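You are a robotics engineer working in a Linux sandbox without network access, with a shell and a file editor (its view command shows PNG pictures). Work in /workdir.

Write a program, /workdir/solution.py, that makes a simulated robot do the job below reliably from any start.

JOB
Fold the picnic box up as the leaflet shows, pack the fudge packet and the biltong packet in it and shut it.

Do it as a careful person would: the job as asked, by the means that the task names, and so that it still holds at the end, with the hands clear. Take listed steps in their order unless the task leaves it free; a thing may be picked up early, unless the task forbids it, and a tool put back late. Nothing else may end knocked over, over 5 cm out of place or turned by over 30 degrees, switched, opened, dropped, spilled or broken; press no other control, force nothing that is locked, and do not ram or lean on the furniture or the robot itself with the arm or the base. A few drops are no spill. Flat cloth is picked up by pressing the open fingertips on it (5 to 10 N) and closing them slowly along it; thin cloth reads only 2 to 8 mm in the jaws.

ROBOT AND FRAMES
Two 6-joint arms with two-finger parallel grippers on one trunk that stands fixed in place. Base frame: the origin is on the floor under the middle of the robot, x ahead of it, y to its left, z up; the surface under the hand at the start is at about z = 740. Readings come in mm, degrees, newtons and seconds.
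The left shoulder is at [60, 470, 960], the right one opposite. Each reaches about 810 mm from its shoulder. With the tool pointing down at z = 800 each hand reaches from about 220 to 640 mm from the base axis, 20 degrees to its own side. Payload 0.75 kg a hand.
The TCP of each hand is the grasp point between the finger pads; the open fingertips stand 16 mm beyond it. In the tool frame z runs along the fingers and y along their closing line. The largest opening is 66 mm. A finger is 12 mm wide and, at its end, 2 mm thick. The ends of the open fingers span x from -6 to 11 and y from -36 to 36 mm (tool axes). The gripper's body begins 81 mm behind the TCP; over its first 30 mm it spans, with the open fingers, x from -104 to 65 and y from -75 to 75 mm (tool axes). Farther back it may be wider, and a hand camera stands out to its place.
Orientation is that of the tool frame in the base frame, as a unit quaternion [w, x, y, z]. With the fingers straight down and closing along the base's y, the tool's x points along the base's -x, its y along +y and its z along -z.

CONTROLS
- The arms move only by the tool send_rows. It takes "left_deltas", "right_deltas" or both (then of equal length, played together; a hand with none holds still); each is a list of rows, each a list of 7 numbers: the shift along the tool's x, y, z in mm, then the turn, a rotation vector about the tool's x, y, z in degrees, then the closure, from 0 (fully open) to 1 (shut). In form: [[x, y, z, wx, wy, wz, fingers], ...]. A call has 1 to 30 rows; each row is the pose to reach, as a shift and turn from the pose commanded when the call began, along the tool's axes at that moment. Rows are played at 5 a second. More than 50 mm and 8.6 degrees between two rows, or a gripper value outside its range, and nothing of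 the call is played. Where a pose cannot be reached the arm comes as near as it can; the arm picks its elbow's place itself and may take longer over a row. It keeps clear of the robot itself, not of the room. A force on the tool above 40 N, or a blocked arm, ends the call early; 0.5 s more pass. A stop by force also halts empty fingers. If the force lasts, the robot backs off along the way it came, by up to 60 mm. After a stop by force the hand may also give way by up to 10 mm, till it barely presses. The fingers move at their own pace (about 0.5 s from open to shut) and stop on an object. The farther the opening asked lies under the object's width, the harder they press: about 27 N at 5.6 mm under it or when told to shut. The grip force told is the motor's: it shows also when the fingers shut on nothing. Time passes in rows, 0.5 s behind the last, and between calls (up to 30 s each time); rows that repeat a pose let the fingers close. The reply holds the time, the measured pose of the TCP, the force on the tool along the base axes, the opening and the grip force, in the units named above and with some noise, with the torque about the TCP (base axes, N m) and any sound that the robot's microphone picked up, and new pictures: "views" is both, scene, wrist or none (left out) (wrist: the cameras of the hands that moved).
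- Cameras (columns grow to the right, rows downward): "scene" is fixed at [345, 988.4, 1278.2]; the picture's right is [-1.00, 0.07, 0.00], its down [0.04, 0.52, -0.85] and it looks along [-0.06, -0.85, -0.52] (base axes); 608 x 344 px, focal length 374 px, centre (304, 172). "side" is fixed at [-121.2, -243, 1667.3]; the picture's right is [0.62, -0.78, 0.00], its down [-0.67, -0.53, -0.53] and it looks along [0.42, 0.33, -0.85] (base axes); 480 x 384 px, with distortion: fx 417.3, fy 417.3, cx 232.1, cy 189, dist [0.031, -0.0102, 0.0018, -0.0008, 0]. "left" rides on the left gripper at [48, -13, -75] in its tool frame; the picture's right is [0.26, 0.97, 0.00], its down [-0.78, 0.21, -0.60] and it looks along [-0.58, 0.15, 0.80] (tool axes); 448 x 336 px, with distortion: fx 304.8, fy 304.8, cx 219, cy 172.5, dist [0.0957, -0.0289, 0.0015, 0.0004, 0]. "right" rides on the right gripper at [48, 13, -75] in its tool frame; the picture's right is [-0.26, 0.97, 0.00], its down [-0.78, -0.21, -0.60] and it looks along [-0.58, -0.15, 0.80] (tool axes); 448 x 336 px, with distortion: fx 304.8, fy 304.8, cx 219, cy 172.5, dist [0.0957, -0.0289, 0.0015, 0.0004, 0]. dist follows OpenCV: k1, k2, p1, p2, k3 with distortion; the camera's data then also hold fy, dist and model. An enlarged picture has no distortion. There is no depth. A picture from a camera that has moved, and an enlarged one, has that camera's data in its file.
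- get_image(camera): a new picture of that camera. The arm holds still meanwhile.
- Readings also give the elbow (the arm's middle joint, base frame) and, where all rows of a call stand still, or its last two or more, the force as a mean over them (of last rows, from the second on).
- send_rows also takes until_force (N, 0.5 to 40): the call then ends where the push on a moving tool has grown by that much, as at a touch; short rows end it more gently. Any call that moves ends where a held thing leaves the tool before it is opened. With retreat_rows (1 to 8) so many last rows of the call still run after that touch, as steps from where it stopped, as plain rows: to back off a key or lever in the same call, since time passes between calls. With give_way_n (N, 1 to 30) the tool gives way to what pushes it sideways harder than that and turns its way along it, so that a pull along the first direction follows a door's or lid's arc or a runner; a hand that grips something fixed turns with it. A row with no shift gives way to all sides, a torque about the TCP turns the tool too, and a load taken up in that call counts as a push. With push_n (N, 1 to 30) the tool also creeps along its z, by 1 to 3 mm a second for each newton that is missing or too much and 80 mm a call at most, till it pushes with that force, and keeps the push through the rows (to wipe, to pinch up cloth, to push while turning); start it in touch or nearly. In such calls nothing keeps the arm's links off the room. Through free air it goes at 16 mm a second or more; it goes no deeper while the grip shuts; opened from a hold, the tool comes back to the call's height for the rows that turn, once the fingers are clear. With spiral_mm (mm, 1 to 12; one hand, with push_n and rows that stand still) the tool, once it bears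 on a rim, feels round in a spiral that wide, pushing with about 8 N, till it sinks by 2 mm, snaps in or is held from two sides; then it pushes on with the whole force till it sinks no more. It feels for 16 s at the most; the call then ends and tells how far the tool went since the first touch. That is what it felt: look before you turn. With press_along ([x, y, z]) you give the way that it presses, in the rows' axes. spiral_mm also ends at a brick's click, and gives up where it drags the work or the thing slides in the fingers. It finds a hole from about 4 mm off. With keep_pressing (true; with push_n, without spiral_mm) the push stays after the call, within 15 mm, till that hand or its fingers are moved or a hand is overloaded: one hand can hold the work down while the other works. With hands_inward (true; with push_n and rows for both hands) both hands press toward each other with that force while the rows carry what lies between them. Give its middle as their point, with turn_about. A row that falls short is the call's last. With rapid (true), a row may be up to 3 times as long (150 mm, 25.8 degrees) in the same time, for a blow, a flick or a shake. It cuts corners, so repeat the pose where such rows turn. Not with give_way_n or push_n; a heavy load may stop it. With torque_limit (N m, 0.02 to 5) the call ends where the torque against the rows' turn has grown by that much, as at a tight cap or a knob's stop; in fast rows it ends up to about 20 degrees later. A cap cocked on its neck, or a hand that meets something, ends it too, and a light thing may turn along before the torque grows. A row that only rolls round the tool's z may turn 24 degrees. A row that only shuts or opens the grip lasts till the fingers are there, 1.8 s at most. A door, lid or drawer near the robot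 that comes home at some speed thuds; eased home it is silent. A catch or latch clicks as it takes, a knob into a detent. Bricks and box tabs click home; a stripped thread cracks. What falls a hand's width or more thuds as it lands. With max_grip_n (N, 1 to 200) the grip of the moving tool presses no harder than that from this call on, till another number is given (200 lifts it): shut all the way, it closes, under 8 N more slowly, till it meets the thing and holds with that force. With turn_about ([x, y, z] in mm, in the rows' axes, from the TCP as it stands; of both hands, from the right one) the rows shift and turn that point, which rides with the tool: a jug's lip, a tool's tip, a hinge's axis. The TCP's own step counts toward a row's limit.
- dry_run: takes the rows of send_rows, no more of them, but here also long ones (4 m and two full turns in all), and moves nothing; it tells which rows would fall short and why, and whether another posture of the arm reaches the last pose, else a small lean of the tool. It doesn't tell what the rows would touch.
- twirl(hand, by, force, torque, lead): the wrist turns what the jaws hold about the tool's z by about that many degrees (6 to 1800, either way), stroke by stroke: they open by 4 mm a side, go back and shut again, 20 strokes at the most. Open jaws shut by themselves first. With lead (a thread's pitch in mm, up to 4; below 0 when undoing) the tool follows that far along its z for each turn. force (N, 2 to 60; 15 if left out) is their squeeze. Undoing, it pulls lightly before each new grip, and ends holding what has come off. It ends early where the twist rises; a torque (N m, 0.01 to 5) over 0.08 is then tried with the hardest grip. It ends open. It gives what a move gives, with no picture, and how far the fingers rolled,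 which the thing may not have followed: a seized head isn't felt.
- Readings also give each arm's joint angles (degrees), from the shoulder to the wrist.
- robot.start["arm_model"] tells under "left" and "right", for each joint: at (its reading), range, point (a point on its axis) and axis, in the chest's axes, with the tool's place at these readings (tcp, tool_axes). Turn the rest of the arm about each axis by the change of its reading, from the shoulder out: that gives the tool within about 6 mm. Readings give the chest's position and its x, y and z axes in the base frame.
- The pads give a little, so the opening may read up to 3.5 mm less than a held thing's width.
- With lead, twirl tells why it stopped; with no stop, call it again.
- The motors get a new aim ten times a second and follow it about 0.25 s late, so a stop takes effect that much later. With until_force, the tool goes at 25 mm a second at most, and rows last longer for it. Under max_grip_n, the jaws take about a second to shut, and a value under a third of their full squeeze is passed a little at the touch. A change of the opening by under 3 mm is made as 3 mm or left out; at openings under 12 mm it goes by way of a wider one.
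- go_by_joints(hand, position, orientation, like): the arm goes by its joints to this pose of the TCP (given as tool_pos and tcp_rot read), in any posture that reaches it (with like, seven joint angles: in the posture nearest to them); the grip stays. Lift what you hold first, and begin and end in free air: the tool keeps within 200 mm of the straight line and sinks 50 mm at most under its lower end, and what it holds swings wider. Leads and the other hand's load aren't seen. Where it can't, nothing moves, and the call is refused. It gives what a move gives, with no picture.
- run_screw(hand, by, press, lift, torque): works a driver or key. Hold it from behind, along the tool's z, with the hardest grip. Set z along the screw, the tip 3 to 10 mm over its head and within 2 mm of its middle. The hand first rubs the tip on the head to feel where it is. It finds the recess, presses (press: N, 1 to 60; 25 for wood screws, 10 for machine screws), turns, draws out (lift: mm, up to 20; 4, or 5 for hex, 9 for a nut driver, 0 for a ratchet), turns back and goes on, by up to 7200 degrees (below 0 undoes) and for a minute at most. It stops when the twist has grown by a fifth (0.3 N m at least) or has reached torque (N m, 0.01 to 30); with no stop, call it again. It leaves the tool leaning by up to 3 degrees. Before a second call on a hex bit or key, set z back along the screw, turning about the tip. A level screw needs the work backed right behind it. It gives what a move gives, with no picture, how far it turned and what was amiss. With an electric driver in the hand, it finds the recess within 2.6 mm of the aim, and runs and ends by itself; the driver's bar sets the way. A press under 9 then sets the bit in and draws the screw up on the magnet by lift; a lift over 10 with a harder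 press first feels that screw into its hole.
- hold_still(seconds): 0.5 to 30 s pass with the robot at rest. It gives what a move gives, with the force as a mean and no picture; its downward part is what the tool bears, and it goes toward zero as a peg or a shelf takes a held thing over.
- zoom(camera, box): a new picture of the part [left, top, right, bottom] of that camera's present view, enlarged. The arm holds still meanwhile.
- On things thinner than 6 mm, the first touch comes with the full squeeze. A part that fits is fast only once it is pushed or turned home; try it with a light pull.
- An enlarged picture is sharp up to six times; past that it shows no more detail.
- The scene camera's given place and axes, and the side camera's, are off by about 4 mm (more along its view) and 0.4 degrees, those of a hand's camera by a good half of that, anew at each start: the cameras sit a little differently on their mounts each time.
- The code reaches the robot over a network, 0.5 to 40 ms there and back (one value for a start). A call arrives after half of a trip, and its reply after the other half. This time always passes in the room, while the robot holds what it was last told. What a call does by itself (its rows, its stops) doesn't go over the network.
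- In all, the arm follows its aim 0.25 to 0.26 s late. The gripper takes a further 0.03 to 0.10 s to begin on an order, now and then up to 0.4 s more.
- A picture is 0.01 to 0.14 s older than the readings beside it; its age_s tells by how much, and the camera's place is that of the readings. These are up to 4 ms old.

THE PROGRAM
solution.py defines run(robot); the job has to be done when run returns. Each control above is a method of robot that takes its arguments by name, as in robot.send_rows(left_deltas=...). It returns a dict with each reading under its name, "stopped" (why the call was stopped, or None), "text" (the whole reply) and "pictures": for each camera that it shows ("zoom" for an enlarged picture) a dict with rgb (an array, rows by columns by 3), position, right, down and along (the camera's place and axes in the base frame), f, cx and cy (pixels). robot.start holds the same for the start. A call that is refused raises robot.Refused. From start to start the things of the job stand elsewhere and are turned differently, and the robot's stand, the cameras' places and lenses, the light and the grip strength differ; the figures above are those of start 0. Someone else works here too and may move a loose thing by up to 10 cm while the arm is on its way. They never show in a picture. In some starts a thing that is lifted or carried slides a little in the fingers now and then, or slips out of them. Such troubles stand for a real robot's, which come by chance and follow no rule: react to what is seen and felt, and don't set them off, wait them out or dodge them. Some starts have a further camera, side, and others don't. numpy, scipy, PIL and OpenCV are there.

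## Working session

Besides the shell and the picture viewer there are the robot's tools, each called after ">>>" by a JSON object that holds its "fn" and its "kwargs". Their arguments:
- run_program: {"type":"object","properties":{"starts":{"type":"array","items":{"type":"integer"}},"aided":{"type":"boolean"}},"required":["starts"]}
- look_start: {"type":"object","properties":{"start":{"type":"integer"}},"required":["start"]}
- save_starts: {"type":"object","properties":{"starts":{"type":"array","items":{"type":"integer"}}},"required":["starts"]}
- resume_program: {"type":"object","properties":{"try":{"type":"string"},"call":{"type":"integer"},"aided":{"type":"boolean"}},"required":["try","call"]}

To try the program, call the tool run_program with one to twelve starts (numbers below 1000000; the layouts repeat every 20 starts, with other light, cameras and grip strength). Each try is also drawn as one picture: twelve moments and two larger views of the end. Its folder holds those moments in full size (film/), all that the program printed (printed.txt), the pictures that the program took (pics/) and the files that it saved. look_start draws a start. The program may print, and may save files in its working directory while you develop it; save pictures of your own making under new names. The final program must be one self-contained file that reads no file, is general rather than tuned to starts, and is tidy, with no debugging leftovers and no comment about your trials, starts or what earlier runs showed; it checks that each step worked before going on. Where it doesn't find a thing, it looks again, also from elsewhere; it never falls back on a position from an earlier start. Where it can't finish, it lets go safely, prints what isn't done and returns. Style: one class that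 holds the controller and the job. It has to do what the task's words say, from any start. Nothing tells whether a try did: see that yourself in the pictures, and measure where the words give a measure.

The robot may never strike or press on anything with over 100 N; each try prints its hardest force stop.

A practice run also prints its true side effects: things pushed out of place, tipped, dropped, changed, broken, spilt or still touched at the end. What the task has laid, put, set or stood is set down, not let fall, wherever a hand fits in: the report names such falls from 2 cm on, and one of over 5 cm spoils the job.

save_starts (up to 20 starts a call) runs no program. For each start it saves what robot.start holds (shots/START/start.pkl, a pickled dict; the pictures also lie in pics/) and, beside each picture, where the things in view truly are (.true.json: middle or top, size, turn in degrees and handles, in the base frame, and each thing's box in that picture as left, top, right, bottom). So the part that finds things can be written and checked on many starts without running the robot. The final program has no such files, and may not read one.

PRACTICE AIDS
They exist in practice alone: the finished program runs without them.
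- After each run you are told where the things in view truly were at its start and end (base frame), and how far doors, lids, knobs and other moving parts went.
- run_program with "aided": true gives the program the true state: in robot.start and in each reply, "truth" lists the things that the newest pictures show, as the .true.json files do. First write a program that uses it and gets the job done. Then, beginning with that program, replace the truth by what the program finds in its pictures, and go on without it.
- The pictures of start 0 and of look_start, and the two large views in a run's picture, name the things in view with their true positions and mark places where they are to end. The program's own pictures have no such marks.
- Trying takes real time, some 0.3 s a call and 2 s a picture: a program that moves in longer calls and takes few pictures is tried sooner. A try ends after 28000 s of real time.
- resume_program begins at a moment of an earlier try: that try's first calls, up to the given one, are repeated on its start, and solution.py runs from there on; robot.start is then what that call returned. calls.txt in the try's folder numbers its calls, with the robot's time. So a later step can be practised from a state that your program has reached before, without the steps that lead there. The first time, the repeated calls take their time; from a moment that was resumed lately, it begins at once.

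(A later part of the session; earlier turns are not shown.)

```bash
cd /workdir; cat src/p6.py
```

```text
    # ---- Moving the box ----

    def clearance(self, box, poses):
        """How many mm these hand poses, and the box itself, have to spare with the box at this place.

        A pose is an arm, a fingertip's place in the box frame, the tool's lean, roll and turn, the opening and the finger.
        """
        panels = self.panels(box, self.folds)
        corners = np.vstack(panels)
        spare = [(self.leaflet_x + LEAFLET_LEAN * (corners[:, 2] - TABLE) - corners[:, 0]).min(), panels[0][:, 0].min() - self.edge_x + 10]
        for arm, place, angles, gap, finger in poses:
            point = self.at(*place, box)
            spare += [self.room_at(arm, point, self.tool(*angles, box), finger, gap)] + [point[0] - self.edge_x - 8] * (place[2] < 4)
        return min(spare)

    def best_place(self, lowest, poses):
        """The place of the box, with a y of at least this, that leaves the most room for these poses."""
        def merit(box):
            return min(self.clearance(box, poses), 15) - 0.2 * abs(box[2]) - 0.015 * norm(box[:2] - self.box[:2])

        best = max((vec(x, y, 2) for x in range(270, 460, 20) for y in np.arange(lowest, HIGHEST_Y - 30, 20)), key=merit)
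        for step in vec((10, 10, 3), (5, 5, 2), (3, 3, 2), (2, 2, 1)):
            places = [best + step * signs for signs in product((-1, 0, 1), repeat=3)]
            best = max((box for box in places if lowest <= box[1] <= HIGHEST_Y - 10 and abs(box[2]) < 10), key=merit)
        return best

    def station(self, lowest, poses, watch):
        """See that the box lies square, not beyond this y, and so that the hands have room for these poses."""
        for attempt in range(4):
            spare = self.clearance(self.box, poses)
            placed = lowest - 6 < self.box[1] < HIGHEST_Y and abs(self.box[2]) < 12
            if placed and spare >= 5:
                return
            goal = self.best_place(lowest, poses)
            self.note("station", self.box, spare, goal, self.clearance(goal, poses))  # dbg
            if placed and spare >= self.clearance(goal, poses) - 2.5 - attempt:
                return
            (self.slide if self.locked() else self.drag)(goal)
            self.look(watch)
        raise RuntimeError("the box is not where the hands have room")

    def drag(self, goal):
        """Press two fingertips on the blank and draw it over the table."""
        grips, down = [], -12 * UP
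        for arm, places in zip(self.arms, ((125, 200), (-125, -175) if self.folds["front wall"] < 3 else (-50,))):
            options = [(arm, (u, v, CARD), (-arm.side * lean, 0, 0), 0, 0) for u in (0, 40, -40) for v in places for lean in (20, 32, 44)]
            grips.append(max(options, key=lambda grip: min(6, *(self.room_at(arm, self.at(*grip[1], box), self.tool(*grip[2], (0, 0, 0)))
                                                                for box in (self.box, goal)))))
        self.hop(*[(arm, self.at(*place) + 11 * UP, self.tool(*angles, (0, 0, 0)), 0, 0) for arm, place, angles, _, _ in grips])
        self.play(*[(arm, self.line(arm, [to(self.at(*place)), to(force=down)], mm=5)) for arm, place, *_ in grips])
        tips = lambda: np.array([(*self.tip_pose(arm, 0, self.read_joints(arm))[0][:2], TABLE + CARD) for arm in self.arms])
        ends = (tips() - self.at(0, 0, 0)) @ rz(goal[2] - self.box[2]).T + self.at(0, 0, 0, goal)
        for pull in (3.6, 4.6, 5.6, 6.6, 7.6):
            now = tips()
            error = np.linalg.norm(ends - now, axis=1).max()
            if error < 2.2:
                break
            (x0, y0, _), (x1, y1, _) = now[0] - now[1], ends[0] - ends[1]
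            turn, count = atan2(x0 * y1 - y0 * x1, x0 * x1 + y0 * y1), math.ceil(error / 12) + 1
            way = np.array([now.mean(0) + (ends - now).mean(0) * s + (now - now.mean(0)) @ rz(turn * s).T for s in np.linspace(0, 1, count + 1)])
            pulls = np.diff(way, axis=0) * count / error * 1.5
            pulls *= pull / np.maximum(1, np.linalg.norm(pulls, axis=2, keepdims=True))
            self.play(*[(arm, self.line(arm, [to(point, force=down + force) for point, force in zip(way[1:, i], pulls[:, i])], newtons=20))
                        for i, arm in enumerate(self.arms)])
        self.play(*[(arm, self.line(arm, [to(tip, force=down), to(force=NONE), to(tip + 12 * UP)], newtons=6)) for arm, tip in zip(self.arms, tips())])
        self.box = goal

    def slide(self, goal):
        """Take the finished tray by its front wall and slide it over the table."""
        arm = self.right
        self.hop((arm, self.at(0, -88, 26), self.tool(), 36, 0))
        self.play((arm, self.still(arm, 6, 0)), max_grip_n=14)
        self.check_grip(arm, 6, 14, "the front wall")
        self.move(arm, to(self.at(0, -88, 26, goal), self.tool(box=goal)), mm=12)
        self.settle(arm)
        self.box = goal
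        self.play((arm, self.still(arm, 2, 33)))
        self.play((arm, self.still(arm)), max_grip_n=200)

    def check_grip(self, arm, low, high, thing):
        if not low < self.reading[arm.name + "_finger_gap"] < high:
            raise RuntimeError(f"{thing} is not between the fingers")

    def hold(self, arm, place, angles, force):
        """Press the box on the table with shut fingers."""
        self.hop((arm, self.at(*place) + 11 * UP, self.tool(*angles), 0, 0))
        self.move(arm, to(self.at(*place)), to(force=force), mm=5)

    # ---- Folding ----

    def stroke(self, arm, finger, arc, outward, length, rest, top, push):
        """Push a fingertip against a panel's edge and carry the edge up to an angle. Tells whether it kept it."""
        edge = arc(rest, length)
        under = min(edge[2] - TABLE, 9)
        height = edge[2] - TABLE - under
        start, on_table = arc(0, length + 6) + height * UP, UP * (height < 0.5)
        self.move(arm, to(start + 3 * UP), to(start, force=-3 * on_table), finger=finger, mm=5)
        self.move(arm, to(edge - under * UP, force=-push / 2 * outward - 2 * on_table), to(force=-push * outward - 2 * on_table),
                  to(force=-push * outward), finger=finger, mm=3, newtons=3)
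        self.note("engaged", arm, finger)  # dbg
        self.move(arm, *[to(arc(angle, length) - under * UP, force=-np.clip(400 / length / sin(angle), 4, push) * outward)
                         for angle in np.linspace(rest + 3, top, int((top - rest) / 6) + 1)], finger=finger)
        self.note("stroke", arm, finger, rest, top, push)  # dbg
        return self.reading[arm.name + "_grasp_force"] > 0.7

    def prise(self, arm, finger, arc, outward, length, rest, pushes):
        """Bend a flat panel up so that its edge stays off the table. Tells whether that was felt to work."""
        for push in pushes:
            kept = self.stroke(arm, finger, arc, outward, length, rest, 40, push)
            self.move(arm, to(arc(24, length), force=-2 * outward), to(arc(12, length + 4), force=NONE), to(arc(0, length + 7) + 10 * UP),
                      finger=finger, mm=8, newtons=3)
            self.note("released")  # dbg
            if kept:
                return True
        return False

    def fold_over(self, name, arm, k, crease, length, rotation, gap, top):
        """Raise a side or a wing, k toward u, and bend it over to an angle from which it springs back upright."""
        outward, finger, rest = self.way(k, 0), -k * arm.side, self.folds[name]
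        arc = self.arc(*crease, outward)
        pressing = lambda angle: UP * cos(angle) - outward * sin(angle)
        if rest > 50:
            self.hop((arm, arc(rest - 20, length - 10) + 4 * outward, rotation, 42, finger))
        else:
            self.hop((arm, arc(0, length + 6) + 9 * UP, rotation, gap, finger))
            if rest < 8 and not self.prise(arm, finger, arc, outward, length, 0, (12, 12, 14, 10)):
                raise RuntimeError(f"the {name} slips off the finger")
            self.stroke(arm, finger, arc, outward, length, rest if rest >= 8 else 12, 60, 5)
        aims = [to(arc(angle, length - 10), gap=opening, force=-4 * outward) for angle, opening in ((72, 50), (85, 42), (100, 34), (112, 26))
                if angle > rest - 15]
        forces = (4.5, 5, 6, 8, 11, 14, 16) if "side" in name else (3.5, 4, 4.5, 5, 5.5, 6, 7)
        aims += [to(arc(angle, length - 10), gap=18, force=force * pressing(angle))
                 for angle, force in zip((122, 133, 139, 145, 150, 155, 160), forces) if angle <= top]
        self.move(arm, *aims, finger=finger)
        force = norm(arm.force)
        for _ in range(4):
            high = self.tip_pose(arm, finger, self.read_joints(arm))[0][2] - arc(top, length - 10)[2]
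            self.note("high", high, force)  # dbg
            if high < 2 or top < 155:
                break
            force += 3 if "side" in name else 1.5
            self.move(arm, to(arc(top, length - 10), force=force * pressing(top)), finger=finger)
        self.call("hold_still", seconds=4)
        self.note("over", arm, finger)  # dbg
        self.move(arm, *[to(arc(angle, length - 10), gap=opening, force=force * pressing(angle))
                         for angle, opening, force in ((145, 20, 5), (135, 22, 3), (120, 26, 1), (105, 34, 0), (92, 42, 0), (80, 44, 0))], finger=finger)
        if "side" in name:
            self.move(arm, *[to(self.at(u * k, crease[1], z)) for u, z in ((88, 44), (80, 48), (80, 85))], finger=-finger, mm=9)
        return -6 < high < 5

    def side_poses(self, k):
        """The holding hand's pose, and the outermost ones of the working hand."""
        worker, holder = self.arms[::k]
        v, angles = (50, (0, 4, 90)) if k > 0 else (-60, (0, -2.5, -94))
        first = ((145.7 * k, v, 0), angles, 58 if k > 0 else 63) if self.folds[f"{FAR_NEAR[k]} side"] <= 50 else ((112 * k, v, 38), angles, 42)
        return [(holder, (-25 * k, v / 10, CARD), (37 * k, 0, 90 * holder.side), 0, 0), (worker, *first, -1), (worker, (88 * k, v, 44), angles, 44, 1)]

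    def fold_side(self, k, top):
        name, poses = f"{FAR_NEAR[k]} side", self.side_poses(k)
        self.station(TRAY_Y, poses, WATCH_TRAY)
        (holder, place, leaning, _, _), (worker, (_, v, _), angles, gap, _), _ = poses
        self.expected = {name: 91 if top > 155 else 80, **{f"{FAR_NEAR[k]} {end} ear": -40 if top > 155 else 0 for end in ("front", "back")}}
        self.hold(holder, place, leaning, self.way(6 * k, 0, -22))
        if self.fold_over(name, worker, k, (86.5 * k, v), 53.2, self.tool(*angles), gap, top) and top > 155:
            self.creased.add(name)
        self.rise(worker)

    def fold_ear(self, k, end):
        """Sweep an ear inward with one finger, bend it on with the other and pinch it flat against its side."""
        name = f"{FAR_NEAR[k]} {'back' if end > 0 else 'front'} ear"
        worker, holder = self.arms[::end]
        lean, outer = -end * (32 if (k, end) == (1, -1) else 20), -k * end
        u = np.clip(103 - 33 * math.tan(math.radians(min(self.folds[name], 0))), 114, 137)
        held, first = (holder, (0, -20 * end, CARD), (32 * end, 0, 0), 0, 0), (lean, 5 if k > 0 else -1, 90 * end)
        self.station(TRAY_Y, [held, (worker, (u * k, 120 * end, 31), first, 60, outer), (worker, (85 * k, 54 * end, 24), (lean, 0, 90 * end), 0, 0)],
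                     WATCH_TRAY)
        self.expected = {name: 98, f"{FAR_NEAR[k]} side": 91}
        self.hold(*held[:3], -18 * UP)
        at = lambda u, v, z: self.at(u * k, v * end, z)
        self.hop((worker, at(u, 120, 62), self.tool(*first), 60, outer))
        self.move(worker, to(at(u, 120, 31)), finger=outer, mm=12)
        rows = self.line(worker, [to(at(106, 123, 25), gap=45), to(at(88, 126, 16)), to(at(75, 122, 15)), to(at(64, 113, 16)),
                                  to(at(57, 100, 18), self.tool(lean, 0, 90 * end)), to(at(55, 84, 22)), *[to(gap=gap) for gap in (34, 23, 13, 13)]], outer, 9)
        self.play((worker, rows))
        self.move(worker, *[to(at(u, v, 24), gap=gap) for u, v, gap in (
            (45, 92, 13), (48, 100, 13), (50, 104, 26), (51, 105, 40), (52, 105, 54), (52, 105, 66), (52, 103, 66), (51, 97, 66),
            (49, 88, 66), (48, 78, 66), (48, 66, 66), (50, 54, 66))], finger=-outer)
        self.move(worker, *[to(at(85, 54, 24), gap=gap) for gap in (53, 40, 26, 13, 0, 0, 0, 0, 0)])
        pinched = 5 < self.reading[worker.name + "_finger_gap"] < 14
        self.note("pinched", worker, 0)  # dbg
        self.move(worker, *[to(at(88, 54, z), gap=gap) for gap, z in ((14, 24), (22, 24), (30, 28), (38, 34), (44, 44), (44, 58), (44, 74), (44, 90))],
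                  finger=outer)
        if pinched:
            self.creased.add(name)

    def fold_front(self):
        """Take the front wall one step further: off the table, up, or over the ears until its tabs click."""
        arm, outward = self.right, self.way(0, -1)
        held = (self.left, (0, 40, CARD), (-35, 0, 0), 0, 0)
        if self.folds["front wall"] < 20:
            self.station(TRAY_Y, [held, (arm, (0, -211, 0), (15, 0, 0), 50, -1), (arm, (0, -92, 15), (-12, 0, 0), 30, -1)], WATCH_FRONT)
        outward = self.way(0, -1)
        arc, wall = self.arc(0, -91.5, outward), self.folds["front wall"]
        rest = wall + (self.folds["wall top"] + self.folds["inner wall"]) / 2
        self.hold(*held[:3], self.way(0, -3 * (wall < 20), -18))
        if wall < 20 and rest < 3:
            self.expected = {"front wall": 5}
            self.hop((arm, arc(0, 119) + 9 * UP, self.tool(15), 50, -1))
            self.prise(arm, -1, arc, outward, 111, 0, (7, 9))
        elif wall < 20:
            self.expected = {"front wall": 30, "wall top": 2, "inner wall": 1}
            under = 111 - 0.5 * (arc(rest, 111)[2] - TABLE - 3)
            self.hop((arm, arc(0, 121) + 9 * UP, self.tool(28), 50, -1))
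            self.move(arm, to(arc(0, 121) + 3 * UP), to(arc(0, under) + 2 * UP, force=-2.5 * outward), finger=-1, mm=6)
            self.move(arm, *[to(arc(angle, radius), self.tool(lean), force=-2 * outward) for angle, radius, lean in (
                (8, under - 4, 30), (18, under - 8, 35), (30, 92, 40), (45, 88, 45), (60, 86, 45), (72, 86, 45))], finger=-1, mm=14)
            self.note("scooped", arm, -1)  # dbg
            self.move(arm, to(arc(50, 95), force=NONE), to(arc(30, 110)), to(arc(20, 142)), finger=-1, mm=20)
        else:
            self.expected = {"front wall": 90, "wall top": 82, "inner wall": 98}
            self.roll_front(arc, outward, wall)

    def roll_front(self, arc, outward, wall):
        """One finger keeps the front wall upright while the other bends its top over and the inner wall down."""
        arm, inside = self.right, lambda v, z: self.at(0, v - 91.5, z + CARD / 2)
        under = lambda angle: arc(angle, 111) - (outward * cos(59) + UP * sin(59)) * 28 if angle < 59 else arc(angle, 83 + (angle - 59) * 0.3)
        if self.folds["wall top"] + self.folds["inner wall"] < 30:
            self.hop((arm, arc(0, 142) + UP * (under(wall)[2] - TABLE), self.tool(45), 0, 1))
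            self.move(arm, to(under(wall) + 10 * outward), to(under(wall), force=-2 * outward), finger=1, mm=10)
            self.move(arm, *[to(under(angle), gap=np.clip((angle - 45) * 1.4, 0, 50)) for angle in np.linspace(wall + 5, 88, 9)], finger=1)
            first = 0
        else:
            self.hop((arm, arc(wall - 25, 40) + 40 * outward, self.tool(45), WIDEST, -1))
            self.move(arm, to(arc(wall - 10, 40), force=-2 * outward), to(inside(-11, 42)), finger=-1, mm=8)
            first = 4
        self.note("up", arm, 1)  # dbg
        spans = ((-32, 58, 3, 93, 3, 0), (-26, 56, 10, 93, 4, 1), (-20, 52, 18, 90, 3, 1), (-14, 47, 26, 85, 2, 1), (-11, 42, 33, 79, 1, 1),
                 (-9, 36, 39, 71, 1, 2), (-7, 30, 43, 62, 1, 2), (-6, 25, 45, 54, 1, 3), (-5, 21, 45, 46, 1, 4), (-4, 18, 43, 37, 1, 4),
                 (-3, 16, 39, 29, 1, 3), (-2, 15, 34, 23, 2, 2), (-2, 15, 29, 18, 3, 1), (-2, 15, 25, 15.5, 3, 0))
        for part in (spans[first:5], spans[5:8], spans[8:11], spans[11:]):
            self.move(arm, *[to(inside(v, z), self.tool(atan2(far_z - z, far_v - v)), min(WIDEST, math.hypot(far_v - v, far_z - z)), -push * outward - press * UP)
                             for v, z, far_v, far_z, push, press in part], finger=-1)
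            self.note("roll", arm, -1)  # dbg
        self.move(arm, *[to(inside(v, 15), self.tool(lean), gap, -2 * outward) for v, lean, gap in ((-5.9, -6, 28.6), (-9.8, -12, 32.2))], finger=-1)
        self.move(arm, *[to(inside(-9.8 + 9.8 * share, 15), self.tool(12 * share - 12), gap, 4 * UP - 2 * outward) for share, gap in (
            (0, 22), (0.1, 18), (0.25, 14), (0.4, 11), (0.6, 7.5), (0.8, 7.5), (1, 7.5), (1, 7.5))], finger=-1)
        self.note("pinch", arm, -1)  # dbg
        for press in (12, 20, 26):
            if not self.clicked:
                self.move(arm, to(inside(3.4, 13), self.tool(), force=-2 * outward - press * UP))
                self.note("pressed", arm, 0, press, self.clicked)  # dbg
        self.move(arm, to(force=-2 * outward))
        self.play((arm, self.still(arm, 2, 26)))

    def locked(self):
        return self.clicked and self.folds["front wall"] > 80

    def lid_edge_height(self):
        return self.panels(self.box, self.folds)[-1][:, 2].min() - TABLE

    def grip_flap(self):
        """Take the lid by its flap: from above if that stands up, else by getting a finger under it. Tells the flap's angle."""
        arm, outward, arc = self.left, self.way(0, 1), self.arc(0, 144.7, self.way(0, 1))
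        wall, lid, flap = (self.folds[name] for name in ("back wall", "lid", "flap"))
        if flap > 30:
            point, rotation = self.flap_pose(wall, lid, flap)[:2]
            self.hop((arm, point - 45 * rotation[:, 2], rotation, 36, 0))
            self.move(arm, to(point), mm=10)
            self.play((arm, self.still(arm, 4, 0)))
        else:
            rest = 1.24 * wall + lid + 0.2 * flap
            self.hop((arm, arc(0, 225) + 9 * UP, self.tool(-15), 50, 1))
            if rest < 2:
                if not self.prise(arm, 1, arc, outward, 216.8, 0, (4, 5)):
                    raise RuntimeError("the lid slips off the finger")
                rest = 5
            self.move(arm, to(arc(0, 229) + 3 * UP, self.tool(-28)), to(arc(0, 217 - 98 * sin(min(rest, 12))) + 2 * UP, force=-1.5 * outward),
                      finger=1, mm=8)
            self.move(arm, *[to(arc(angle, radius), self.tool(lean), force=NONE) for angle, radius, lean in (
                (8, 208, -35), (14, 204, -42), (24, 198, -48), (36, 190, -52)) if angle > min(rest, 30)], finger=1, mm=14)
            self.move(arm, *[to(arc(36, 190), gap=gap) for gap in (38, 26, 14, 4, 0, 0, 0)], finger=1)
        self.note("flap gripped", arm, 0)  # dbg
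        self.check_grip(arm, 1, 8, "the flap")
        return flap if flap > 30 else 0

    def flap_pose(self, wall, lid, flap, pull=0):
        """The waypoint at which the fingers, holding the flap, set these three folds."""
        slope = wall + lid + flap
        return to(self.on_lid(wall, lid, 173.4) + 16 * self.way(0, cos(slope), sin(slope)), self.tool(slope - 90),
                  force=pull * self.way(0, cos(wall + lid), sin(wall + lid)))

    def take_flap(self):
        """Press the floor on the table with one hand and take the flap with the other. Tells the flap's angle."""
        held = (self.right, (0, 58, CARD), (33, 0, 0), 0, 0)
        self.station(WING_Y, [held, (self.left, (0, 370, 0), (-15, 0, 0), 50, 1)], WATCH_LID)
        self.expected = {"back wall": 11, "lid": 10, "flap": 65}
        self.hold(*held[:3], -18 * UP)
        return self.grip_flap()

    def leave_flap(self):
        self.check_grip(self.left, 1, 10, "the flap")
        self.move(self.left, self.flap_pose(25, 10, 66))
        self.play((self.left, self.still(self.left, 2, 33)))
        point, rotation = self.tip_pose(self.left)
        self.move(self.left, to(point - 55 * rotation[:, 2]))

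    def fold_back(self):
        """Stand the back wall up by pulling at the flap, and on the way down bend the flap in."""
        arm, pose, flap = self.left, self.flap_pose, self.take_flap()
        self.move(arm, *[pose(wall, lid, share * flap, pull) for wall, lid, share, pull in (
            (0, 37, 0.8, 0), (10, 32, 0.6, 4), (25, 22, 0.4, 5), (45, 10, 0.2, 4), (70, 4, 0, 3), (90, 0, 0, 2))], mm=22)
        self.call("hold_still", seconds=1)
        self.note("back up", arm, 0)  # dbg
        self.move(arm, pose(60, 5, 35), pose(35, 8, 75), pose(12, 5, 105), pose(8, 4, 130))
        self.call("hold_still", seconds=2)
        self.note("flap", arm, 0)  # dbg
        self.move(arm, pose(20, 6, 95))
        self.leave_flap()
        self.creased.add("back wall")

    def lift_lid(self):
        """Bend the lid up by its flap, so that a finger fits under it afterwards."""
        flap = self.take_flap()
        self.move(self.left, *[self.flap_pose(wall, lid, min(flap, 116 - wall - lid)) for wall, lid in ((5, 15), (15, 25), (30, 26), (42, 24))])
        self.call("hold_still", seconds=1)
        self.note("lid lifted", self.left, 0)  # dbg
        self.leave_flap()

    def fold_wing(self, k):
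        """One hand presses the lid flat while the other folds a wing."""
        name, (angles, gap) = f"{FAR_NEAR[k]} wing", ((0, 4, 90), 50) if k > 0 else ((0, -2.5, 90), 62)
        self.station(WING_Y, [(self.right, (0, 205, CARD), (37, 0, -90), 0, 0), (self.left, (132.7 * k, 245, 0), angles, gap, -k)], WATCH_LID)
        wall, lid = self.folds["back wall"], self.folds["lid"]
        self.expected = {name: 95, "back wall": 1, "lid": 2}
        self.hop((self.right, self.on_lid(wall, lid, 60, -22), self.tool(37, 0, -90), 0, 0))
        self.move(self.right, *[to(self.on_lid(wall * s, lid * s, 60, -CARD / 2)) for s in np.linspace(1, 0, 6)], to(force=self.way(6 * k, 0, -22)), mm=12)
        self.fold_over(name, self.left, k, (82.2 * k, 245), 44.5, self.tool(*angles), gap, 164)
        self.rise(self.left)

    def raise_lid(self):
        """Swing the lid up and over until it stands ajar, while the other hand backs the front wall."""
        arm, wall, lid = self.left, self.folds["back wall"], self.folds["lid"]
        self.hop((self.right, self.at(0, -108, 30), self.tool(45), 0, 0))
        self.move(self.right, to(self.at(0, -95, 30)), mm=6)
        edge = self.on_lid(wall, lid, 173.4, CARD / 2)
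        path = [(max(angle, wall), max(bend, lid), along, lean) for angle, bend, along, lean in (
            (28, 12, 150, -60), (45, 10, 130, -70), (62, 12, 95, -70), (76, 14, 60, -66), (84, 16, 46, -62)) if angle > min(wall, 80)]
        if wall + lid < 40:
            drop = min(45, edge[2] - TABLE - 3)
            self.hop((arm, edge + self.way(0, 30, -drop), self.tool(-42), 0, 0))
            self.move(arm, to(edge + self.way(0, -0.42 * drop, -drop)), mm=10)
            path.insert(0, (wall, lid, 169 - 0.42 * drop, -48))
        else:
            point = self.on_lid(wall, lid, path[0][2], 4)
            self.hop((arm, point + self.way(0, 30 + max(0, (edge - point) @ self.way(0, 1))), self.tool(path[0][3]), 0, 0))
            self.move(arm, to(point), mm=12)
        self.move(arm, *[to(self.on_lid(angle, bend, along, 2.5), self.tool(lean)) for angle, bend, along, lean in path], mm=20)
        self.note("lid up", arm, 0)  # dbg
        self.move(arm, *[to(self.on_lid(angle, np.clip(lid, bend, 62), 44, 2), self.tool(lean), gap, self.way(0, -push))
                         for angle, bend, gap, lean, push in (
            (86, 18, 14, -60, 1), (88, 20, 28, -60, 1), (89, 23, 42, -60, 1.5), (90, 26, 54, -60, 1.5), (90, 30, 63, -59, 2),
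            (91, 35, 63, -59, 2), (91, 40, 63, -59, 2), (91, 45, 63, -59, 2), (91, 50, 62, -56, 2), (91, 55, 62, -53, 2),
            (91, 59, 61, -51, 2), (91, 62, 61, -49, 2), (91, 62, 61, -49, 0))], finger=-1)
        self.note("ajar", arm, -1)  # dbg

    def tuck_flap(self):
        """One finger lowers the lid while the other bends the flap back and leads it in behind the front wall."""
        arm = self.right
        lid = lambda angle, along=132: self.on_lid(90, angle, along, CARD / 2)
        flap = lambda angle, bend, along: (self.on_lid(90, angle, 173.4) + along * self.way(0, -sin(angle + bend), cos(angle + bend))
                                           + CARD / 2 * self.way(0, cos(angle + bend), sin(angle + bend)))

        def span(pairs, force=NONE):
            aims = [(back, (back - front) @ self.way(0, 1), (back - front)[2]) for back, front in pairs]
            self.move(arm, *[to(back, self.tool(atan2(up, ahead)), min(WIDEST, math.hypot(up, ahead)), force) for back, ahead, up in aims], finger=1)

        self.move(arm, to(self.at(0, -135, 34)), to(self.at(0, -145, 110), self.tool(30)))
        self.move(arm, to(self.at(0, -58, 190), self.tool(5), WIDEST), to(lid(44, 142), self.tool(-5)), finger=1)
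        span([(lid(angle, 142), flap(angle, 40, 31)) for angle in (48, 52, 55, 58, 60, 61, 61)])
        self.note("on lid", arm, 1)  # dbg
        self.move(self.left, to(force=self.way(0, -2)))
        span([(lid(first, along), flap(second, bend, reach)) for first, along, second, bend, reach in (
            (61, 142, 61, 48, 31), (61, 142, 61.5, 58, 31), (61, 141, 62, 68, 31), (61, 140, 62.5, 78, 31), (61.5, 138, 63, 88, 31),
            (62, 136, 64, 98, 32), (62.5, 134, 65, 107, 33), (63, 132, 66, 115, 34), (64, 132, 67, 123, 35), (65, 132, 68, 127, 35))])
        self.note("flap bent", arm, 1)  # dbg
        span([(lid(angle), self.at(0, v, z)) for angle, v, z in ((68, -60, 79), (72, -62, 72), (75, -64, 66), (77, -66, 63), (79, -69, 62), (81, -73, 61))])
        self.note("flap in", arm, 1)  # dbg
        self.move(self.left, to(force=NONE))
        span([(lid(angle), self.at(0, v, z)) for angle, v, z in ((82, -80, 63), (83, -88, 64), (84, -96, 64), (86, -103, 63), (88, -104, 60))])
        span([(lid(90), lid(90, 196))] * 3, -3 * UP)
        self.note("lid pressed", arm, 1)  # dbg

    def shut_lid(self):
        self.station(PACKING_Y, [(self.right, (0, -95, 30), (45, 0, 0), 0, 0), (self.left, (0, 340, 20), (-42, 0, 0), 0, 0)], WATCH_BOX)
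        self.expected = {"back wall": 90, "lid": 92, "flap": 88}
        self.raise_lid()
        self.tuck_flap()
        point = self.tip_pose(self.left)[0]
        self.move(self.left, to(point + self.way(0, 40, 40)), to(point + self.way(0, 80, 120)))
```

```bash
cd /workdir; cat src/p7.py dev/devjob.py; ls dev
```

```text
    # ---- The packets ----

    def grips(self, pose, pitch, roll, spare):
        """The tool's rotations, each with the last joint's angle, at which the hand has room to take a packet."""
        point = vec(*pose[:2], TABLE + 6)
        rotations = [rz(pose[2] + flip) @ ry(pitch) @ rx(roll) @ DOWN for flip in (0, 180)]
        return [(self.row(self.right, point, rotation, 0)[0][5], rotation) for rotation in rotations
                if all(self.room_at(self.right, point + z * UP, rotation) > spare for z in (0, 70))]

    def grasp_for(self, pick, put, spare=2):
        """The tool's rotations, leaning as little as can be, that take a packet at one pose and set it down at another."""
        for pitch, roll in sorted(product((0, 12, -12, 24, -24), (0, 6, -6, 12, -12)), key=lambda o: abs(o[0]) + 3 * abs(o[1])):
            pairs = product(self.grips(pick, pitch, roll, 3), self.grips(put, pitch, 0, spare))
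            for (first, taking), (last, setting) in sorted(pairs, key=lambda pair: abs(pair[0][0] - pair[1][0])):
                if abs(first - last) < 170 and np.trace(taking.T @ setting) > -0.7:
                    return taking, setting
        return None

    @staticmethod
    def overlap(pose, size, other, other_size):
        """Whether two rectangles on the table, each given by its pose and size, overlap."""
        rectangles = [(tuple(p[:2].tolist()), tuple(float(side) for side in s[:2]), float(p[2])) for p, s in ((pose, size), (other, other_size))]
        return cv2.rotatedRectangleIntersection(*rectangles)[0] != cv2.INTERSECT_NONE

    def crowds(self, name, pose, other, span=96):
        """Whether the other packet, at that pose, leaves fingers of this span no room round this one."""
        other_size = next(size for key, size in PACKETS.items() if key != name)
        return self.overlap(pose, (PACKETS[name][0] + 16, span), other, other_size)

    def carry(self, name, put, floor, height):
        """Pick a packet up, carry it this high and set it down at a pose, on a floor this high."""
        arm, width = self.right, PACKETS[name][1]
        for _ in range(4):
            aimed = self.packets[name]
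            rotations = self.grasp_for(aimed, put)
            if not rotations:
                raise RuntimeError(f"the {name} packet is out of reach")
            self.hop((arm, vec(*aimed[:2], TABLE + 60), rotations[0], WIDEST, 0))
            self.play((arm, self.still(arm)), views="wrist")
            view = self.view_of(arm, self.reading["pictures"][arm.name])
            if not self.find_packet(name, [view], 40):
                self.seek_packet(name)
            elif norm(self.packets[name] - aimed) < 8:
                break
        else:
            raise RuntimeError(f"the {name} packet is not under the hand")
        pick, low = self.packets[name], TABLE + 6 + 30 * abs(rotations[0][2, 1])
        self.move(arm, to(vec(*pick[:2], low + 28), rz(pick[2] - aimed[2]) @ rotations[0]), mm=10)
        self.settle(arm)
        self.move(arm, to(vec(*pick[:2], low)), mm=8)
        self.play((arm, self.still(arm, 8, 0)), max_grip_n=PACKET_GRIP)
        self.note("gripped", arm, 0)  # dbg
        self.landing = low
        for aim in (to(vec(*pick[:2], low + height), force=UP), to(vec(*put[:2], low + height), rotations[1])):
            self.check_grip(arm, width - 6, width + 12, f"the {name} packet")
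            self.move(arm, aim, mm=15)
        self.settle(arm)
        self.check_grip(arm, width - 6, width + 6, f"the {name} packet")
        self.note("carried", arm, 0)  # dbg
        self.move(arm, to(vec(*put[:2], low + floor + 6)), to(vec(*put[:2], low + floor - 1), force=NONE), mm=8)
        self.note("set down", arm, 0)  # dbg
        self.packets[name], self.landing = put, None
        self.play((arm, self.still(arm, 3, width + 10)))
        self.move(arm, to(vec(*put[:2], TABLE + 90)), mm=15, max_grip_n=200)

    def cornered(self, name):
        return not self.grasp_for(self.packets[name], vec(390, PACKING_Y, 90))

    def draw_clear(self, name):
        """A packet lies too near the shelf or the leaflets for a grasp: draw it off by a light touch on its top."""
        arm, top = self.right, vec(*self.packets[name][:2], TABLE + PACKETS[name][2])
        way = vec(np.sign(350 - top[0]), 0, 0)
        rotations = [ry(lean) @ rz(turn) @ DOWN for lean in (0, 8, -8, 16, -16, 24, -24) for turn in (0, 180, 90, -90)]
        rotation = max(rotations, key=lambda turned: min(8, *(self.room_at(arm, top + shift, turned) for shift in (NONE, 70 * UP, 40 * way))))
        self.hop((arm, top + 12 * UP, rotation, 0, 0))
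        self.move(arm, to(top), to(force=-4 * UP), to(force=2 * way - 4 * UP), to(top + 40 * way), mm=5, newtons=2)
        self.note("drawn", arm, 0)  # dbg
        self.move(arm, to(force=NONE), to(top + 40 * way + 12 * UP), mm=6, newtons=3)

    def in_the_way(self):
        return [name for name, pose in self.packets.items() if self.packet_corners(name, pose)[0][:, 1].max() > PARKING_Y]

    def parking_spots(self, name, other, slack=0):
        """The free places for a packet beyond the box's working area that the hand can serve, the nearest first."""
        blank = cv2.minAreaRect(((np.vstack(self.panels(self.box, self.folds)) - self.at(0, 0, 0)) @ rz(self.box[2]))[:, :2].astype(np.float32))
        blank_pose, pose, spots = vec(*self.at(*blank[0], 0)[:2], self.box[2] + blank[2]), self.packets[name], []
        for x, y, yaw in product(range(240, 520, 10), range(0, 160, 8), (0, 90)):
            half = np.abs(rz(yaw) @ PACKETS[name]) / 2
            spot = vec(x, PARKING_Y - half[1] - 9 - y, yaw)
            if (self.edge_x + 8 < x - half[0] and x + half[0] < self.leaflet_x - 15 - slack and spot[1] - half[1] > self.end_y - 6
                    and not self.crowds(name, spot, other, 96 + 2 * slack) and not self.overlap(spot, PACKETS[name] + 16, blank_pose, blank[1])):
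                spots.append(spot)
        spots.sort(key=lambda spot: norm(spot[:2] - pose[:2]) + 40 * abs(sin(spot[2] - pose[2])) + 2 * max(0, 290 - spot[0]))
        return (spot for spot in spots[:80] if self.grasp_for(pose, spot, 9) and self.grasp_for(spot, vec(390, PACKING_Y, 90)))

    def park(self):
        """Move a packet out of the box's working area, or make room for one, so that the other can still follow."""
        blocking = self.in_the_way()
        for name in filter(self.cornered, blocking):
            return self.draw_clear(name)
        for slack, name in [*product((10, 0), blocking), *product((10,), set(PACKETS) - set(blocking))]:
            other = next(key for key in PACKETS if key != name)
            for spot in islice(self.parking_spots(name, self.packets[other]), 20):
                if other not in blocking or next(self.parking_spots(other, spot, slack), None) is not None:
                    return self.carry(name, spot, 0, 30)
        raise RuntimeError("there is no room to put a packet aside")

    def place_for(self, name):
        return vec(*self.at(PACKET_PLACES[name], 0, 0)[:2], self.box[2] + 90)

    def packed(self, name):
        """Whether a packet lies in the box, clear of the walls and of the place of one that is still to come."""
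        corners = (self.packet_corners(name, self.packets[name])[0] - self.at(0, 0, 0)) @ rz(self.box[2])
        waiting = list(PACKETS)[list(PACKETS).index(name) + 1:]
        return (np.abs(corners[:, :2]) < 74).all() and not any(self.crowds(key, self.place_for(key), self.packets[name], 62) for key in waiting)

    def pack(self, name):
        if self.cornered(name):
            return self.draw_clear(name)
        self.look(WATCH_BOX)
        self.station(PACKING_Y, [(self.right, (u, 0, 9), (12, 0, -90), 0, 0) for u in PACKET_PLACES.values()], WATCH_BOX)
        self.carry(name, self.place_for(name), CARD, 68)

    # ---- The job ----

    def back_off(self):
        """Set down what is carried, let go and lift both hands clear."""
        for arm in self.arms:
            self.relax(arm)
            point, rotation = self.tip_pose(arm)
            carrying = arm is self.right and self.landing and self.reading["right_finger_gap"] > 35
            if point[2] > self.free_height() - 8 and not carrying:
                continue
            self.move(arm, to(vec(*point[:2], self.landing + CARD) if carrying else point + 5 * UP), mm=6)
            self.play((arm, self.still(arm, 2, min(WIDEST, self.reading[arm.name + "_finger_gap"] + 14))))
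            self.move(arm, to(self.tip_pose(arm)[0] - 30 * rotation[:, 2]), mm=10, max_grip_n=200)
        self.landing = None
        self.rise(*self.arms)

    def achieve(self, look, done, attempt, tries=4):
        """Look, and make attempts at a step for as long as it is not seen to be done."""
        trouble = "it does not stay as it should"
        for remaining in range(tries, -1, -1):
            look()
            if done():
                return
            try:
                if remaining:
                    attempt()
            except RuntimeError as error:
                self.note("trouble", str(error))  # dbg
                trouble = str(error)
                self.back_off()
        raise RuntimeError(trouble)

    def steps(self):
        """The steps of the job, in the leaflet's order: a name, how to look, whether it is done, one attempt, and how many."""
        tray, front, lid, box = (partial(self.look, watch) for watch in (WATCH_TRAY, WATCH_FRONT, WATCH_LID, WATCH_BOX))
        folded = lambda name, angle: lambda: self.folds[name] > angle
        creased = lambda name, angle: lambda: name in self.creased and self.folds[name] > angle
        clear = "clear the working area", lambda: [self.seek_packet(name) for name in PACKETS], lambda: not self.in_the_way(), self.park, 8
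        return [
            clear,
            ("bring the blank into reach", tray, lambda: len(self.surveys) > 1, self.recalibrate, 3),
            ("raise the far side", tray, folded("far side", 65), partial(self.fold_side, 1, 140), 5),
            *[(f"fold the {FAR_NEAR[k]} side", tray, creased(f"{FAR_NEAR[k]} side", 80), partial(self.fold_side, k, 162), 5) for k in (-1, 1)],
            *[(f"fold the {FAR_NEAR[k]} {name} ear", tray, creased(f"{FAR_NEAR[k]} {name} ear", 80), partial(self.fold_ear, k, end), 3)
              for k in (1, -1) for name, end in (("front", -1), ("back", 1))],
            clear,
            ("roll the front wall over the ears", front, self.locked, self.fold_front, 12),
            ("fold the back wall and the flap", lid, creased("back wall", -5), self.fold_back, 5),
            clear,
            *[(f"fold the {FAR_NEAR[k]} wing", lid, folded(f"{FAR_NEAR[k]} wing", 92), partial(self.fold_wing, k), 5) for k in (1, -1)],
            ("lift the lid off the table", lid, lambda: self.lid_edge_height() > 20, self.lift_lid, 3),
            *[(f"pack the {name} packet", partial(self.seek_packet, name), partial(self.packed, name), partial(self.pack, name), 5) for name in PACKETS],
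            ("shut the lid", box, lambda: self.folds["back wall"] + self.folds["lid"] > 174, self.shut_lid, 4),
        ]

    def recalibrate(self):
        """Draw the blank to where it is folded, and calibrate once more there."""
        self.station(TRAY_Y, self.side_poses(1), WATCH_TRAY)
        if not self.calibrate(self.close_ups()):
            raise RuntimeError("the pictures of the blank do not agree")

    def run(self):
        steps = self.steps()
        try:
            for arm in self.arms:
                self.rezero(arm)
            self.survey()
            while steps:
                self.note("step", steps[0][0])  # dbg
                self.achieve(*steps[0][1:])
                del steps[0]
            print("The box is folded, packed and shut.")
        except RuntimeError as error:
            self.note("gave up", str(error))  # dbg
            print(f"Stopped: {error}. Not done: {', '.join(dict.fromkeys(step[0] for step in steps))}.")
            try:
                self.back_off()
            except RuntimeError as error:
                print(f"The hands could not be lifted clear: {error}")


def run(robot):
    PicnicBoxJob(robot).run()

# ---------------- development wrapper ----------------
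import pickle, time, traceback, base64, zlib
OVERRIDE = True
RESUME = None
STOP_AT = None
SHOTS = {"trouble", "gave up", "over", "pinched", "scooped", "up", "pinch", "flap gripped", "ajar", "flap bent", "flap in", "lid pressed", "set down"}
def true_name(n):
    n = n.replace("far ", "right ").replace("near ", "left ").replace(" wing", " lid wing")
    return "picnic box " + ("lid flap" if n == "flap" else n)
SHORT = {n: "".join(w[0] for w in n.split()) for n in PANELS} | {"far wing": "fwg", "near wing": "nwg", "flap": "fl"}
def fmt(x):
    if isinstance(x, np.ndarray): return "[" + " ".join(f"{v:.1f}" for v in x.ravel()) + "]"
    if isinstance(x, (float, np.floating)): return f"{x:.1f}"
    if isinstance(x, (tuple, list)): return "(" + " ".join(fmt(v) for v in x) + ")"
    return str(x)
def angles(f): return " ".join(f"{SHORT[n]}:{a:.0f}" for n, a in f.items() if abs(a) > 1.5)
class Dev(PicnicBoxJob):
    def __init__(self, robot):
        self.out = open(globals().get("OUT", "out.txt"), "w"); self.log = []; self.truth = {}; self.fresh = set(); self.n = 0; self.gauge = vec(0, 0, 0); self.t0 = time.time(); self.done = 0; self.step_name = ""
        self.robot = robot
        if RESUME:
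            self.__dict__.update(pickle.loads(zlib.decompress(base64.b64decode(RESUME)))); self.left, self.right = self.arms; self.left.trim = self.right.trim = np.zeros(6)
        else: super().__init__(robot)
        self.absorb(robot.start)
    def absorb(self, r):
        self.fresh = set()
        for t in r.get("truth") or []:
            old = self.truth.get(t["name"])
            if old and "centre" in t and ("packet" in t["name"] or t["name"] == "picnic box") and norm(vec(*t["centre"]) - old["centre"]) > 6:
                self.say(f"      moved {t['name']} {old['centre']} {old['yaw']} -> {t['centre']} {t['yaw']} tilt {t['tilt']}")
            self.truth[t["name"]] = t; self.fresh.add(t["name"])
    def say(self, *a): print(*a, file=self.out, flush=True)
    def call(self, control, **arguments):
        self.n += 1
        r = super().call(control, **arguments); self.absorb(r)
        self.log.append(dict(kind="call", n=self.n, control=control, args={k: np.float32(v) if "deltas" in k else v for k, v in arguments.items()}, cmd=[a.command for a in self.arms], reply={k: v for k, v in r.items() if k not in ("pictures", "truth", "text")}))
        if r.get("stopped"): self.say(f"[{self.n}] STOP", r["stopped"])
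        if r.get("heard"): self.say(f"[{self.n}] heard", r["heard"])
        return r
    def tight(self, arm, ahead):
        P = self.hand_points(arm, arm.q); h = P[:, 2] - TABLE; leaf = np.maximum(self.leaflet_x + LEAFLET_LEAN * h - P[:, 0], h - LEAFLET_HEIGHT).min()
        if (ahead > 2 or leaf < 3) and getattr(self, "said", None) != (self.n, ahead > 2, ahead > 5): self.said = self.n, ahead > 2, ahead > 5; self.say(f"[{self.n}] guard {arm.name} shelf {ahead} leaflet {leaf:.0f}")
    def gauged(self, p):
        return vec(*(rz(self.gauge[2]) @ vec(p[0] - 380, p[1] - 50, 0))[:2] + (380, 50) + self.gauge[:2], p[2] + self.gauge[2])
    def true_box(self, gauged=True):
        t = self.truth["picnic box"]; p = vec(*t["centre"][:2], t["yaw"])
        a, b = ("picnic box " + n for n in ("front wall", "back wall"))
        if {a, b} <= self.fresh and "pivot" in self.truth[a]:
            d = vec(*self.truth[b]["pivot"]) - self.truth[a]["pivot"]; p[2] = np.clip(atan2(-d[0], d[1]), p[2] - .5, p[2] + .5)
        return self.gauged(p) if gauged else p
    def true_folds(self): return {n: self.truth[true_name(n)]["now"] if true_name(n) in self.truth else 0. for n in self.folds}
    def shot(self, tag):
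        try: self.shot2(tag)
        except Exception as e: self.say("shot failed", repr(e))
    def shot2(self, tag):
        if not self.truth or self.box is None: return
        if "rb" in globals(): return self.robot.shot(tag)
        cam = self.scene; ray = np.array([cam["right"], cam["down"], cam["along"]]) @ (self.at(0, 30, 50) - cam["position"]); u, v = self.project(cam, ray); r = 230 * cam["f"] / ray[2]
        H, W = cam["shape"][:2]; box = [max(0, u - r), max(0, v - r * .7), min(W, u + r), min(H, v + r * .7)]
        try: rep = self.robot.zoom(camera="scene", box=[float(x) for x in box])
        except self.robot.Refused as e: return self.say("zoom refused", e)
        self.n += 1; self.absorb(rep)
        self.log.append(dict(kind="shot", n=self.n, tag=tag, step=self.step_name, jpg=cv2.imencode(".jpg", rep["pictures"]["zoom"]["rgb"][..., ::-1])[1]))
    def note(self, tag, *items):
        if tag in SHOTS: self.shot(tag)
        s = []
        if items and isinstance(items[0], SimpleNamespace):
            arm = items[0]; r = self.reading; g = r[arm.name + "_finger_gap"]; box = self.true_box() if self.truth else self.box
            p, R = self.true_pose(arm, self.read_joints(arm)); inv = lambda x: (x - self.at(0, 0, 0, box)) @ rz(box[2])
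            s = [arm.name[0].upper(), "+", fmt(inv(p + R @ self.tip(1, g))), "-", fmt(inv(p + R @ self.tip(-1, g))), "err", fmt(self.tip_error(arm, items[1]) @ rz(box[2])), "F", fmt(vec(*r[arm.name + "_force"]) @ rz(box[2])), f"gap {g} gf {r[arm.name + '_grasp_force']}"]
            items = items[2:]
        if tag == "packet" and items[0] + " packet" in self.truth:
            t = self.truth[items[0] + " packet"]; e = items[1] - self.gauged(vec(*t["centre"][:2], t["yaw"])); e[2] = (e[2] + 90) % 180 - 90; s = ["ERR", fmt(e), "z", t["centre"][2], "tilt", t["tilt"]]
        extra = ["|", angles(self.true_folds()), fmt(self.true_box() - self.box)] if self.truth and self.box is not None and tag not in ("fit", "missing", "packet", "calibrate", "engaged") else []
        self.say(f"[{self.n}] t={self.reading['time']:.0f}" + (f" real={time.time() - self.t0:.0f}" if tag == "step" else ""), tag.upper() if tag in ("step", "trouble", "gave up") else tag, *map(fmt, items), *s, *extra)
        if tag == "step":
            self.step_name = items[0]
            state = {k: v for k, v in self.__dict__.items() if k not in ("out", "log", "robot", "t0", "left", "right", "views", "surveys", "reading")}
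            state.update(views=[], watched=None, reading={k: v for k, v in self.reading.items() if k != "pictures"},
                         surveys=[SimpleNamespace(box=S.box, sights=[SimpleNamespace(**{**vars(x), "view": SimpleNamespace(arm=x.view.arm, q=x.view.q)}) for x in S.sights]) for S in self.surveys])
            self.log.append(dict(kind="state", n=self.n, step=items[0], index=self.done, state=base64.b64encode(zlib.compress(pickle.dumps(state))).decode())); self.done += 1
            if STOP_AT is not None and self.done > STOP_AT: raise KeyboardInterrupt
    def steps(self): return super().steps()[self.done:]
    def survey(self):
        if not RESUME: super().survey(); self.say("table", self.leaflet_x, self.edge_x, self.end_y)
    def rezero(self, arm):
        if not (RESUME and self.step_name and not any(e["kind"] == "state" for e in self.log)): super().rezero(arm)
    def view_of(self, arm, picture):
        view = super().view_of(arm, picture); view.index = len(self.log)
        self.log.append(dict(kind="view", n=self.n, step=self.step_name, arm=arm.name, q=view.q, fix=arm.fix.copy(), mount=arm.mount, green=arm.green, gap=self.reading[arm.name + "_finger_gap"],
                             lens={k: v for k, v in picture.items() if k != "rgb"}, png=cv2.imencode(".png", picture["rgb"])[1], truth=dict(self.truth), fresh=set(self.fresh), gauge=self.gauge.copy(),
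                             box=self.box, folds=dict(self.folds), packets=dict(self.packets), table=(self.leaflet_x, self.edge_x, self.end_y), caller=traceback.extract_stack()[-2].name))
        return view
    def calibrate(self, views):
        ok = super().calibrate(views); self.log.append(dict(kind="calibrate", n=self.n, views=[v.index for v in views], ok=ok))
        if ok and self.truth:
            self.gauge = vec(0, 0, 0); self.gauge[2] = self.box[2] - self.true_box()[2]; self.gauge[:2] = (self.box - self.true_box())[:2]
        self.say("calibrated", ok, "gauge", fmt(self.gauge), "L", fmt(self.left.fix), "R", fmt(self.right.fix))
        return ok
    def read_box(self, views):
        entry = dict(kind="look", n=self.n, step=self.step_name, views=[v.index for v in views], box=self.box, folds=dict(self.folds), expected=dict(self.expected), clicked=self.clicked, creased=set(self.creased)); self.log.append(entry)
        ok = super().read_box(views); entry.update(ok=ok, got=(self.box, dict(self.folds)))
        if self.truth:
            box, folds = self.true_box(), self.true_folds(); entry.update(true=(box, folds), fresh=set(self.fresh)); e = self.box - box; d = {n: self.folds[n] - folds[n] for n in folds}
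            bad = ok and (norm(e[:2]) > 5 or abs(e[2]) > 2 or max(abs(x) - 8 * ("ear" in n) for n, x in d.items()) > 12)
            self.say(f"[{self.n}] look", "BAD" if bad else "ok" if ok else "FAILED", fmt(self.box), "err", fmt(e), angles({n: x for n, x in d.items() if abs(x) > 2.5}) if ok else "", "| true", angles(folds))
            if bad and OVERRIDE: self.box, self.folds = (box if norm(e[:2]) > 5 or abs(e[2]) > 2 else self.box), {n: folds[n] if abs(d[n]) > 12 else self.folds[n] for n in folds}
        else: self.say(f"[{self.n}] look", ok, fmt(self.box), angles(self.folds))
        return ok
    def look(self, watch):
        try: super().look(watch)
        except RuntimeError as e:
            if not (OVERRIDE and self.truth and "made out" in str(e)): raise
            self.say("OVERRIDE"); self.box, self.folds, self.expected, self.watched = self.true_box(), self.true_folds(), {}, watch
def run(robot):
    job = Dev(robot)
    if not RESUME and "scene" in robot.start["pictures"]:
        cam = robot.start["pictures"]["scene"]; job.scene = {k: v for k, v in cam.items() if k != "rgb"} | {"shape": cam["rgb"].shape}
    try: job.run()
    except KeyboardInterrupt: pass
    except Exception: traceback.print_exc(file=job.out)
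    finally:
        try:
            job.say("END", f"t={job.reading['time']:.0f} real={time.time() - job.t0:.0f}")
            if job.truth:
                job.shot("end"); b = job.true_box(False)
                job.say("END", angles(job.true_folds()), *[fmt((vec(*job.truth[n + ' packet']['centre']) - job.at(0, 0, 0, b)) @ rz(b[2])) for n in PACKETS if n + ' packet' in job.truth])
        finally:
            job.out.flush(); pickle.dump(job.log, open(globals().get("LOG", "log.pkl"), "wb"))
    return job
_st.py
an.py
arm.py
ba.py
blank.png
blank_raw.png
br
build
cal.py
calls.py
devjob.py
e1.py
e10.py
e11.py
e12.py
e13.py
e14.py
e15.py
e16.py
e17.py
e18.py
e19.py
e2.py
e20.py
e21.py
e22.py
e23.py
e24.py
e25.py
e26.py
e27.py
e28.py
e29.py
e3.py
e30.py
e31.py
e32.py
e33.py
e34.py
e4.py
e40.py
e41.py
e5.py
e6.py
e7.py
e8.py
e9.py
ed.py
fr.py
fr2.py
fr3.py
fr4.py
geo.py
kin.py
l2
lay.py
lib.py
loc
m.png
m2.png
mk
mont.py
prim.py
rs
scene0.png
scene12.png
scene18.png
scene6.png
shots.py
show
sim.py
sim2.py
st.py
st1.py
st2.py
st3.py
st4.py
st5.py
states.py
stiff.py
strk.py
summ.py
sw.sh
t.py
tab.py
tail.py
tp.py
tv.py
tv2.py
vis.py
x1.py
```

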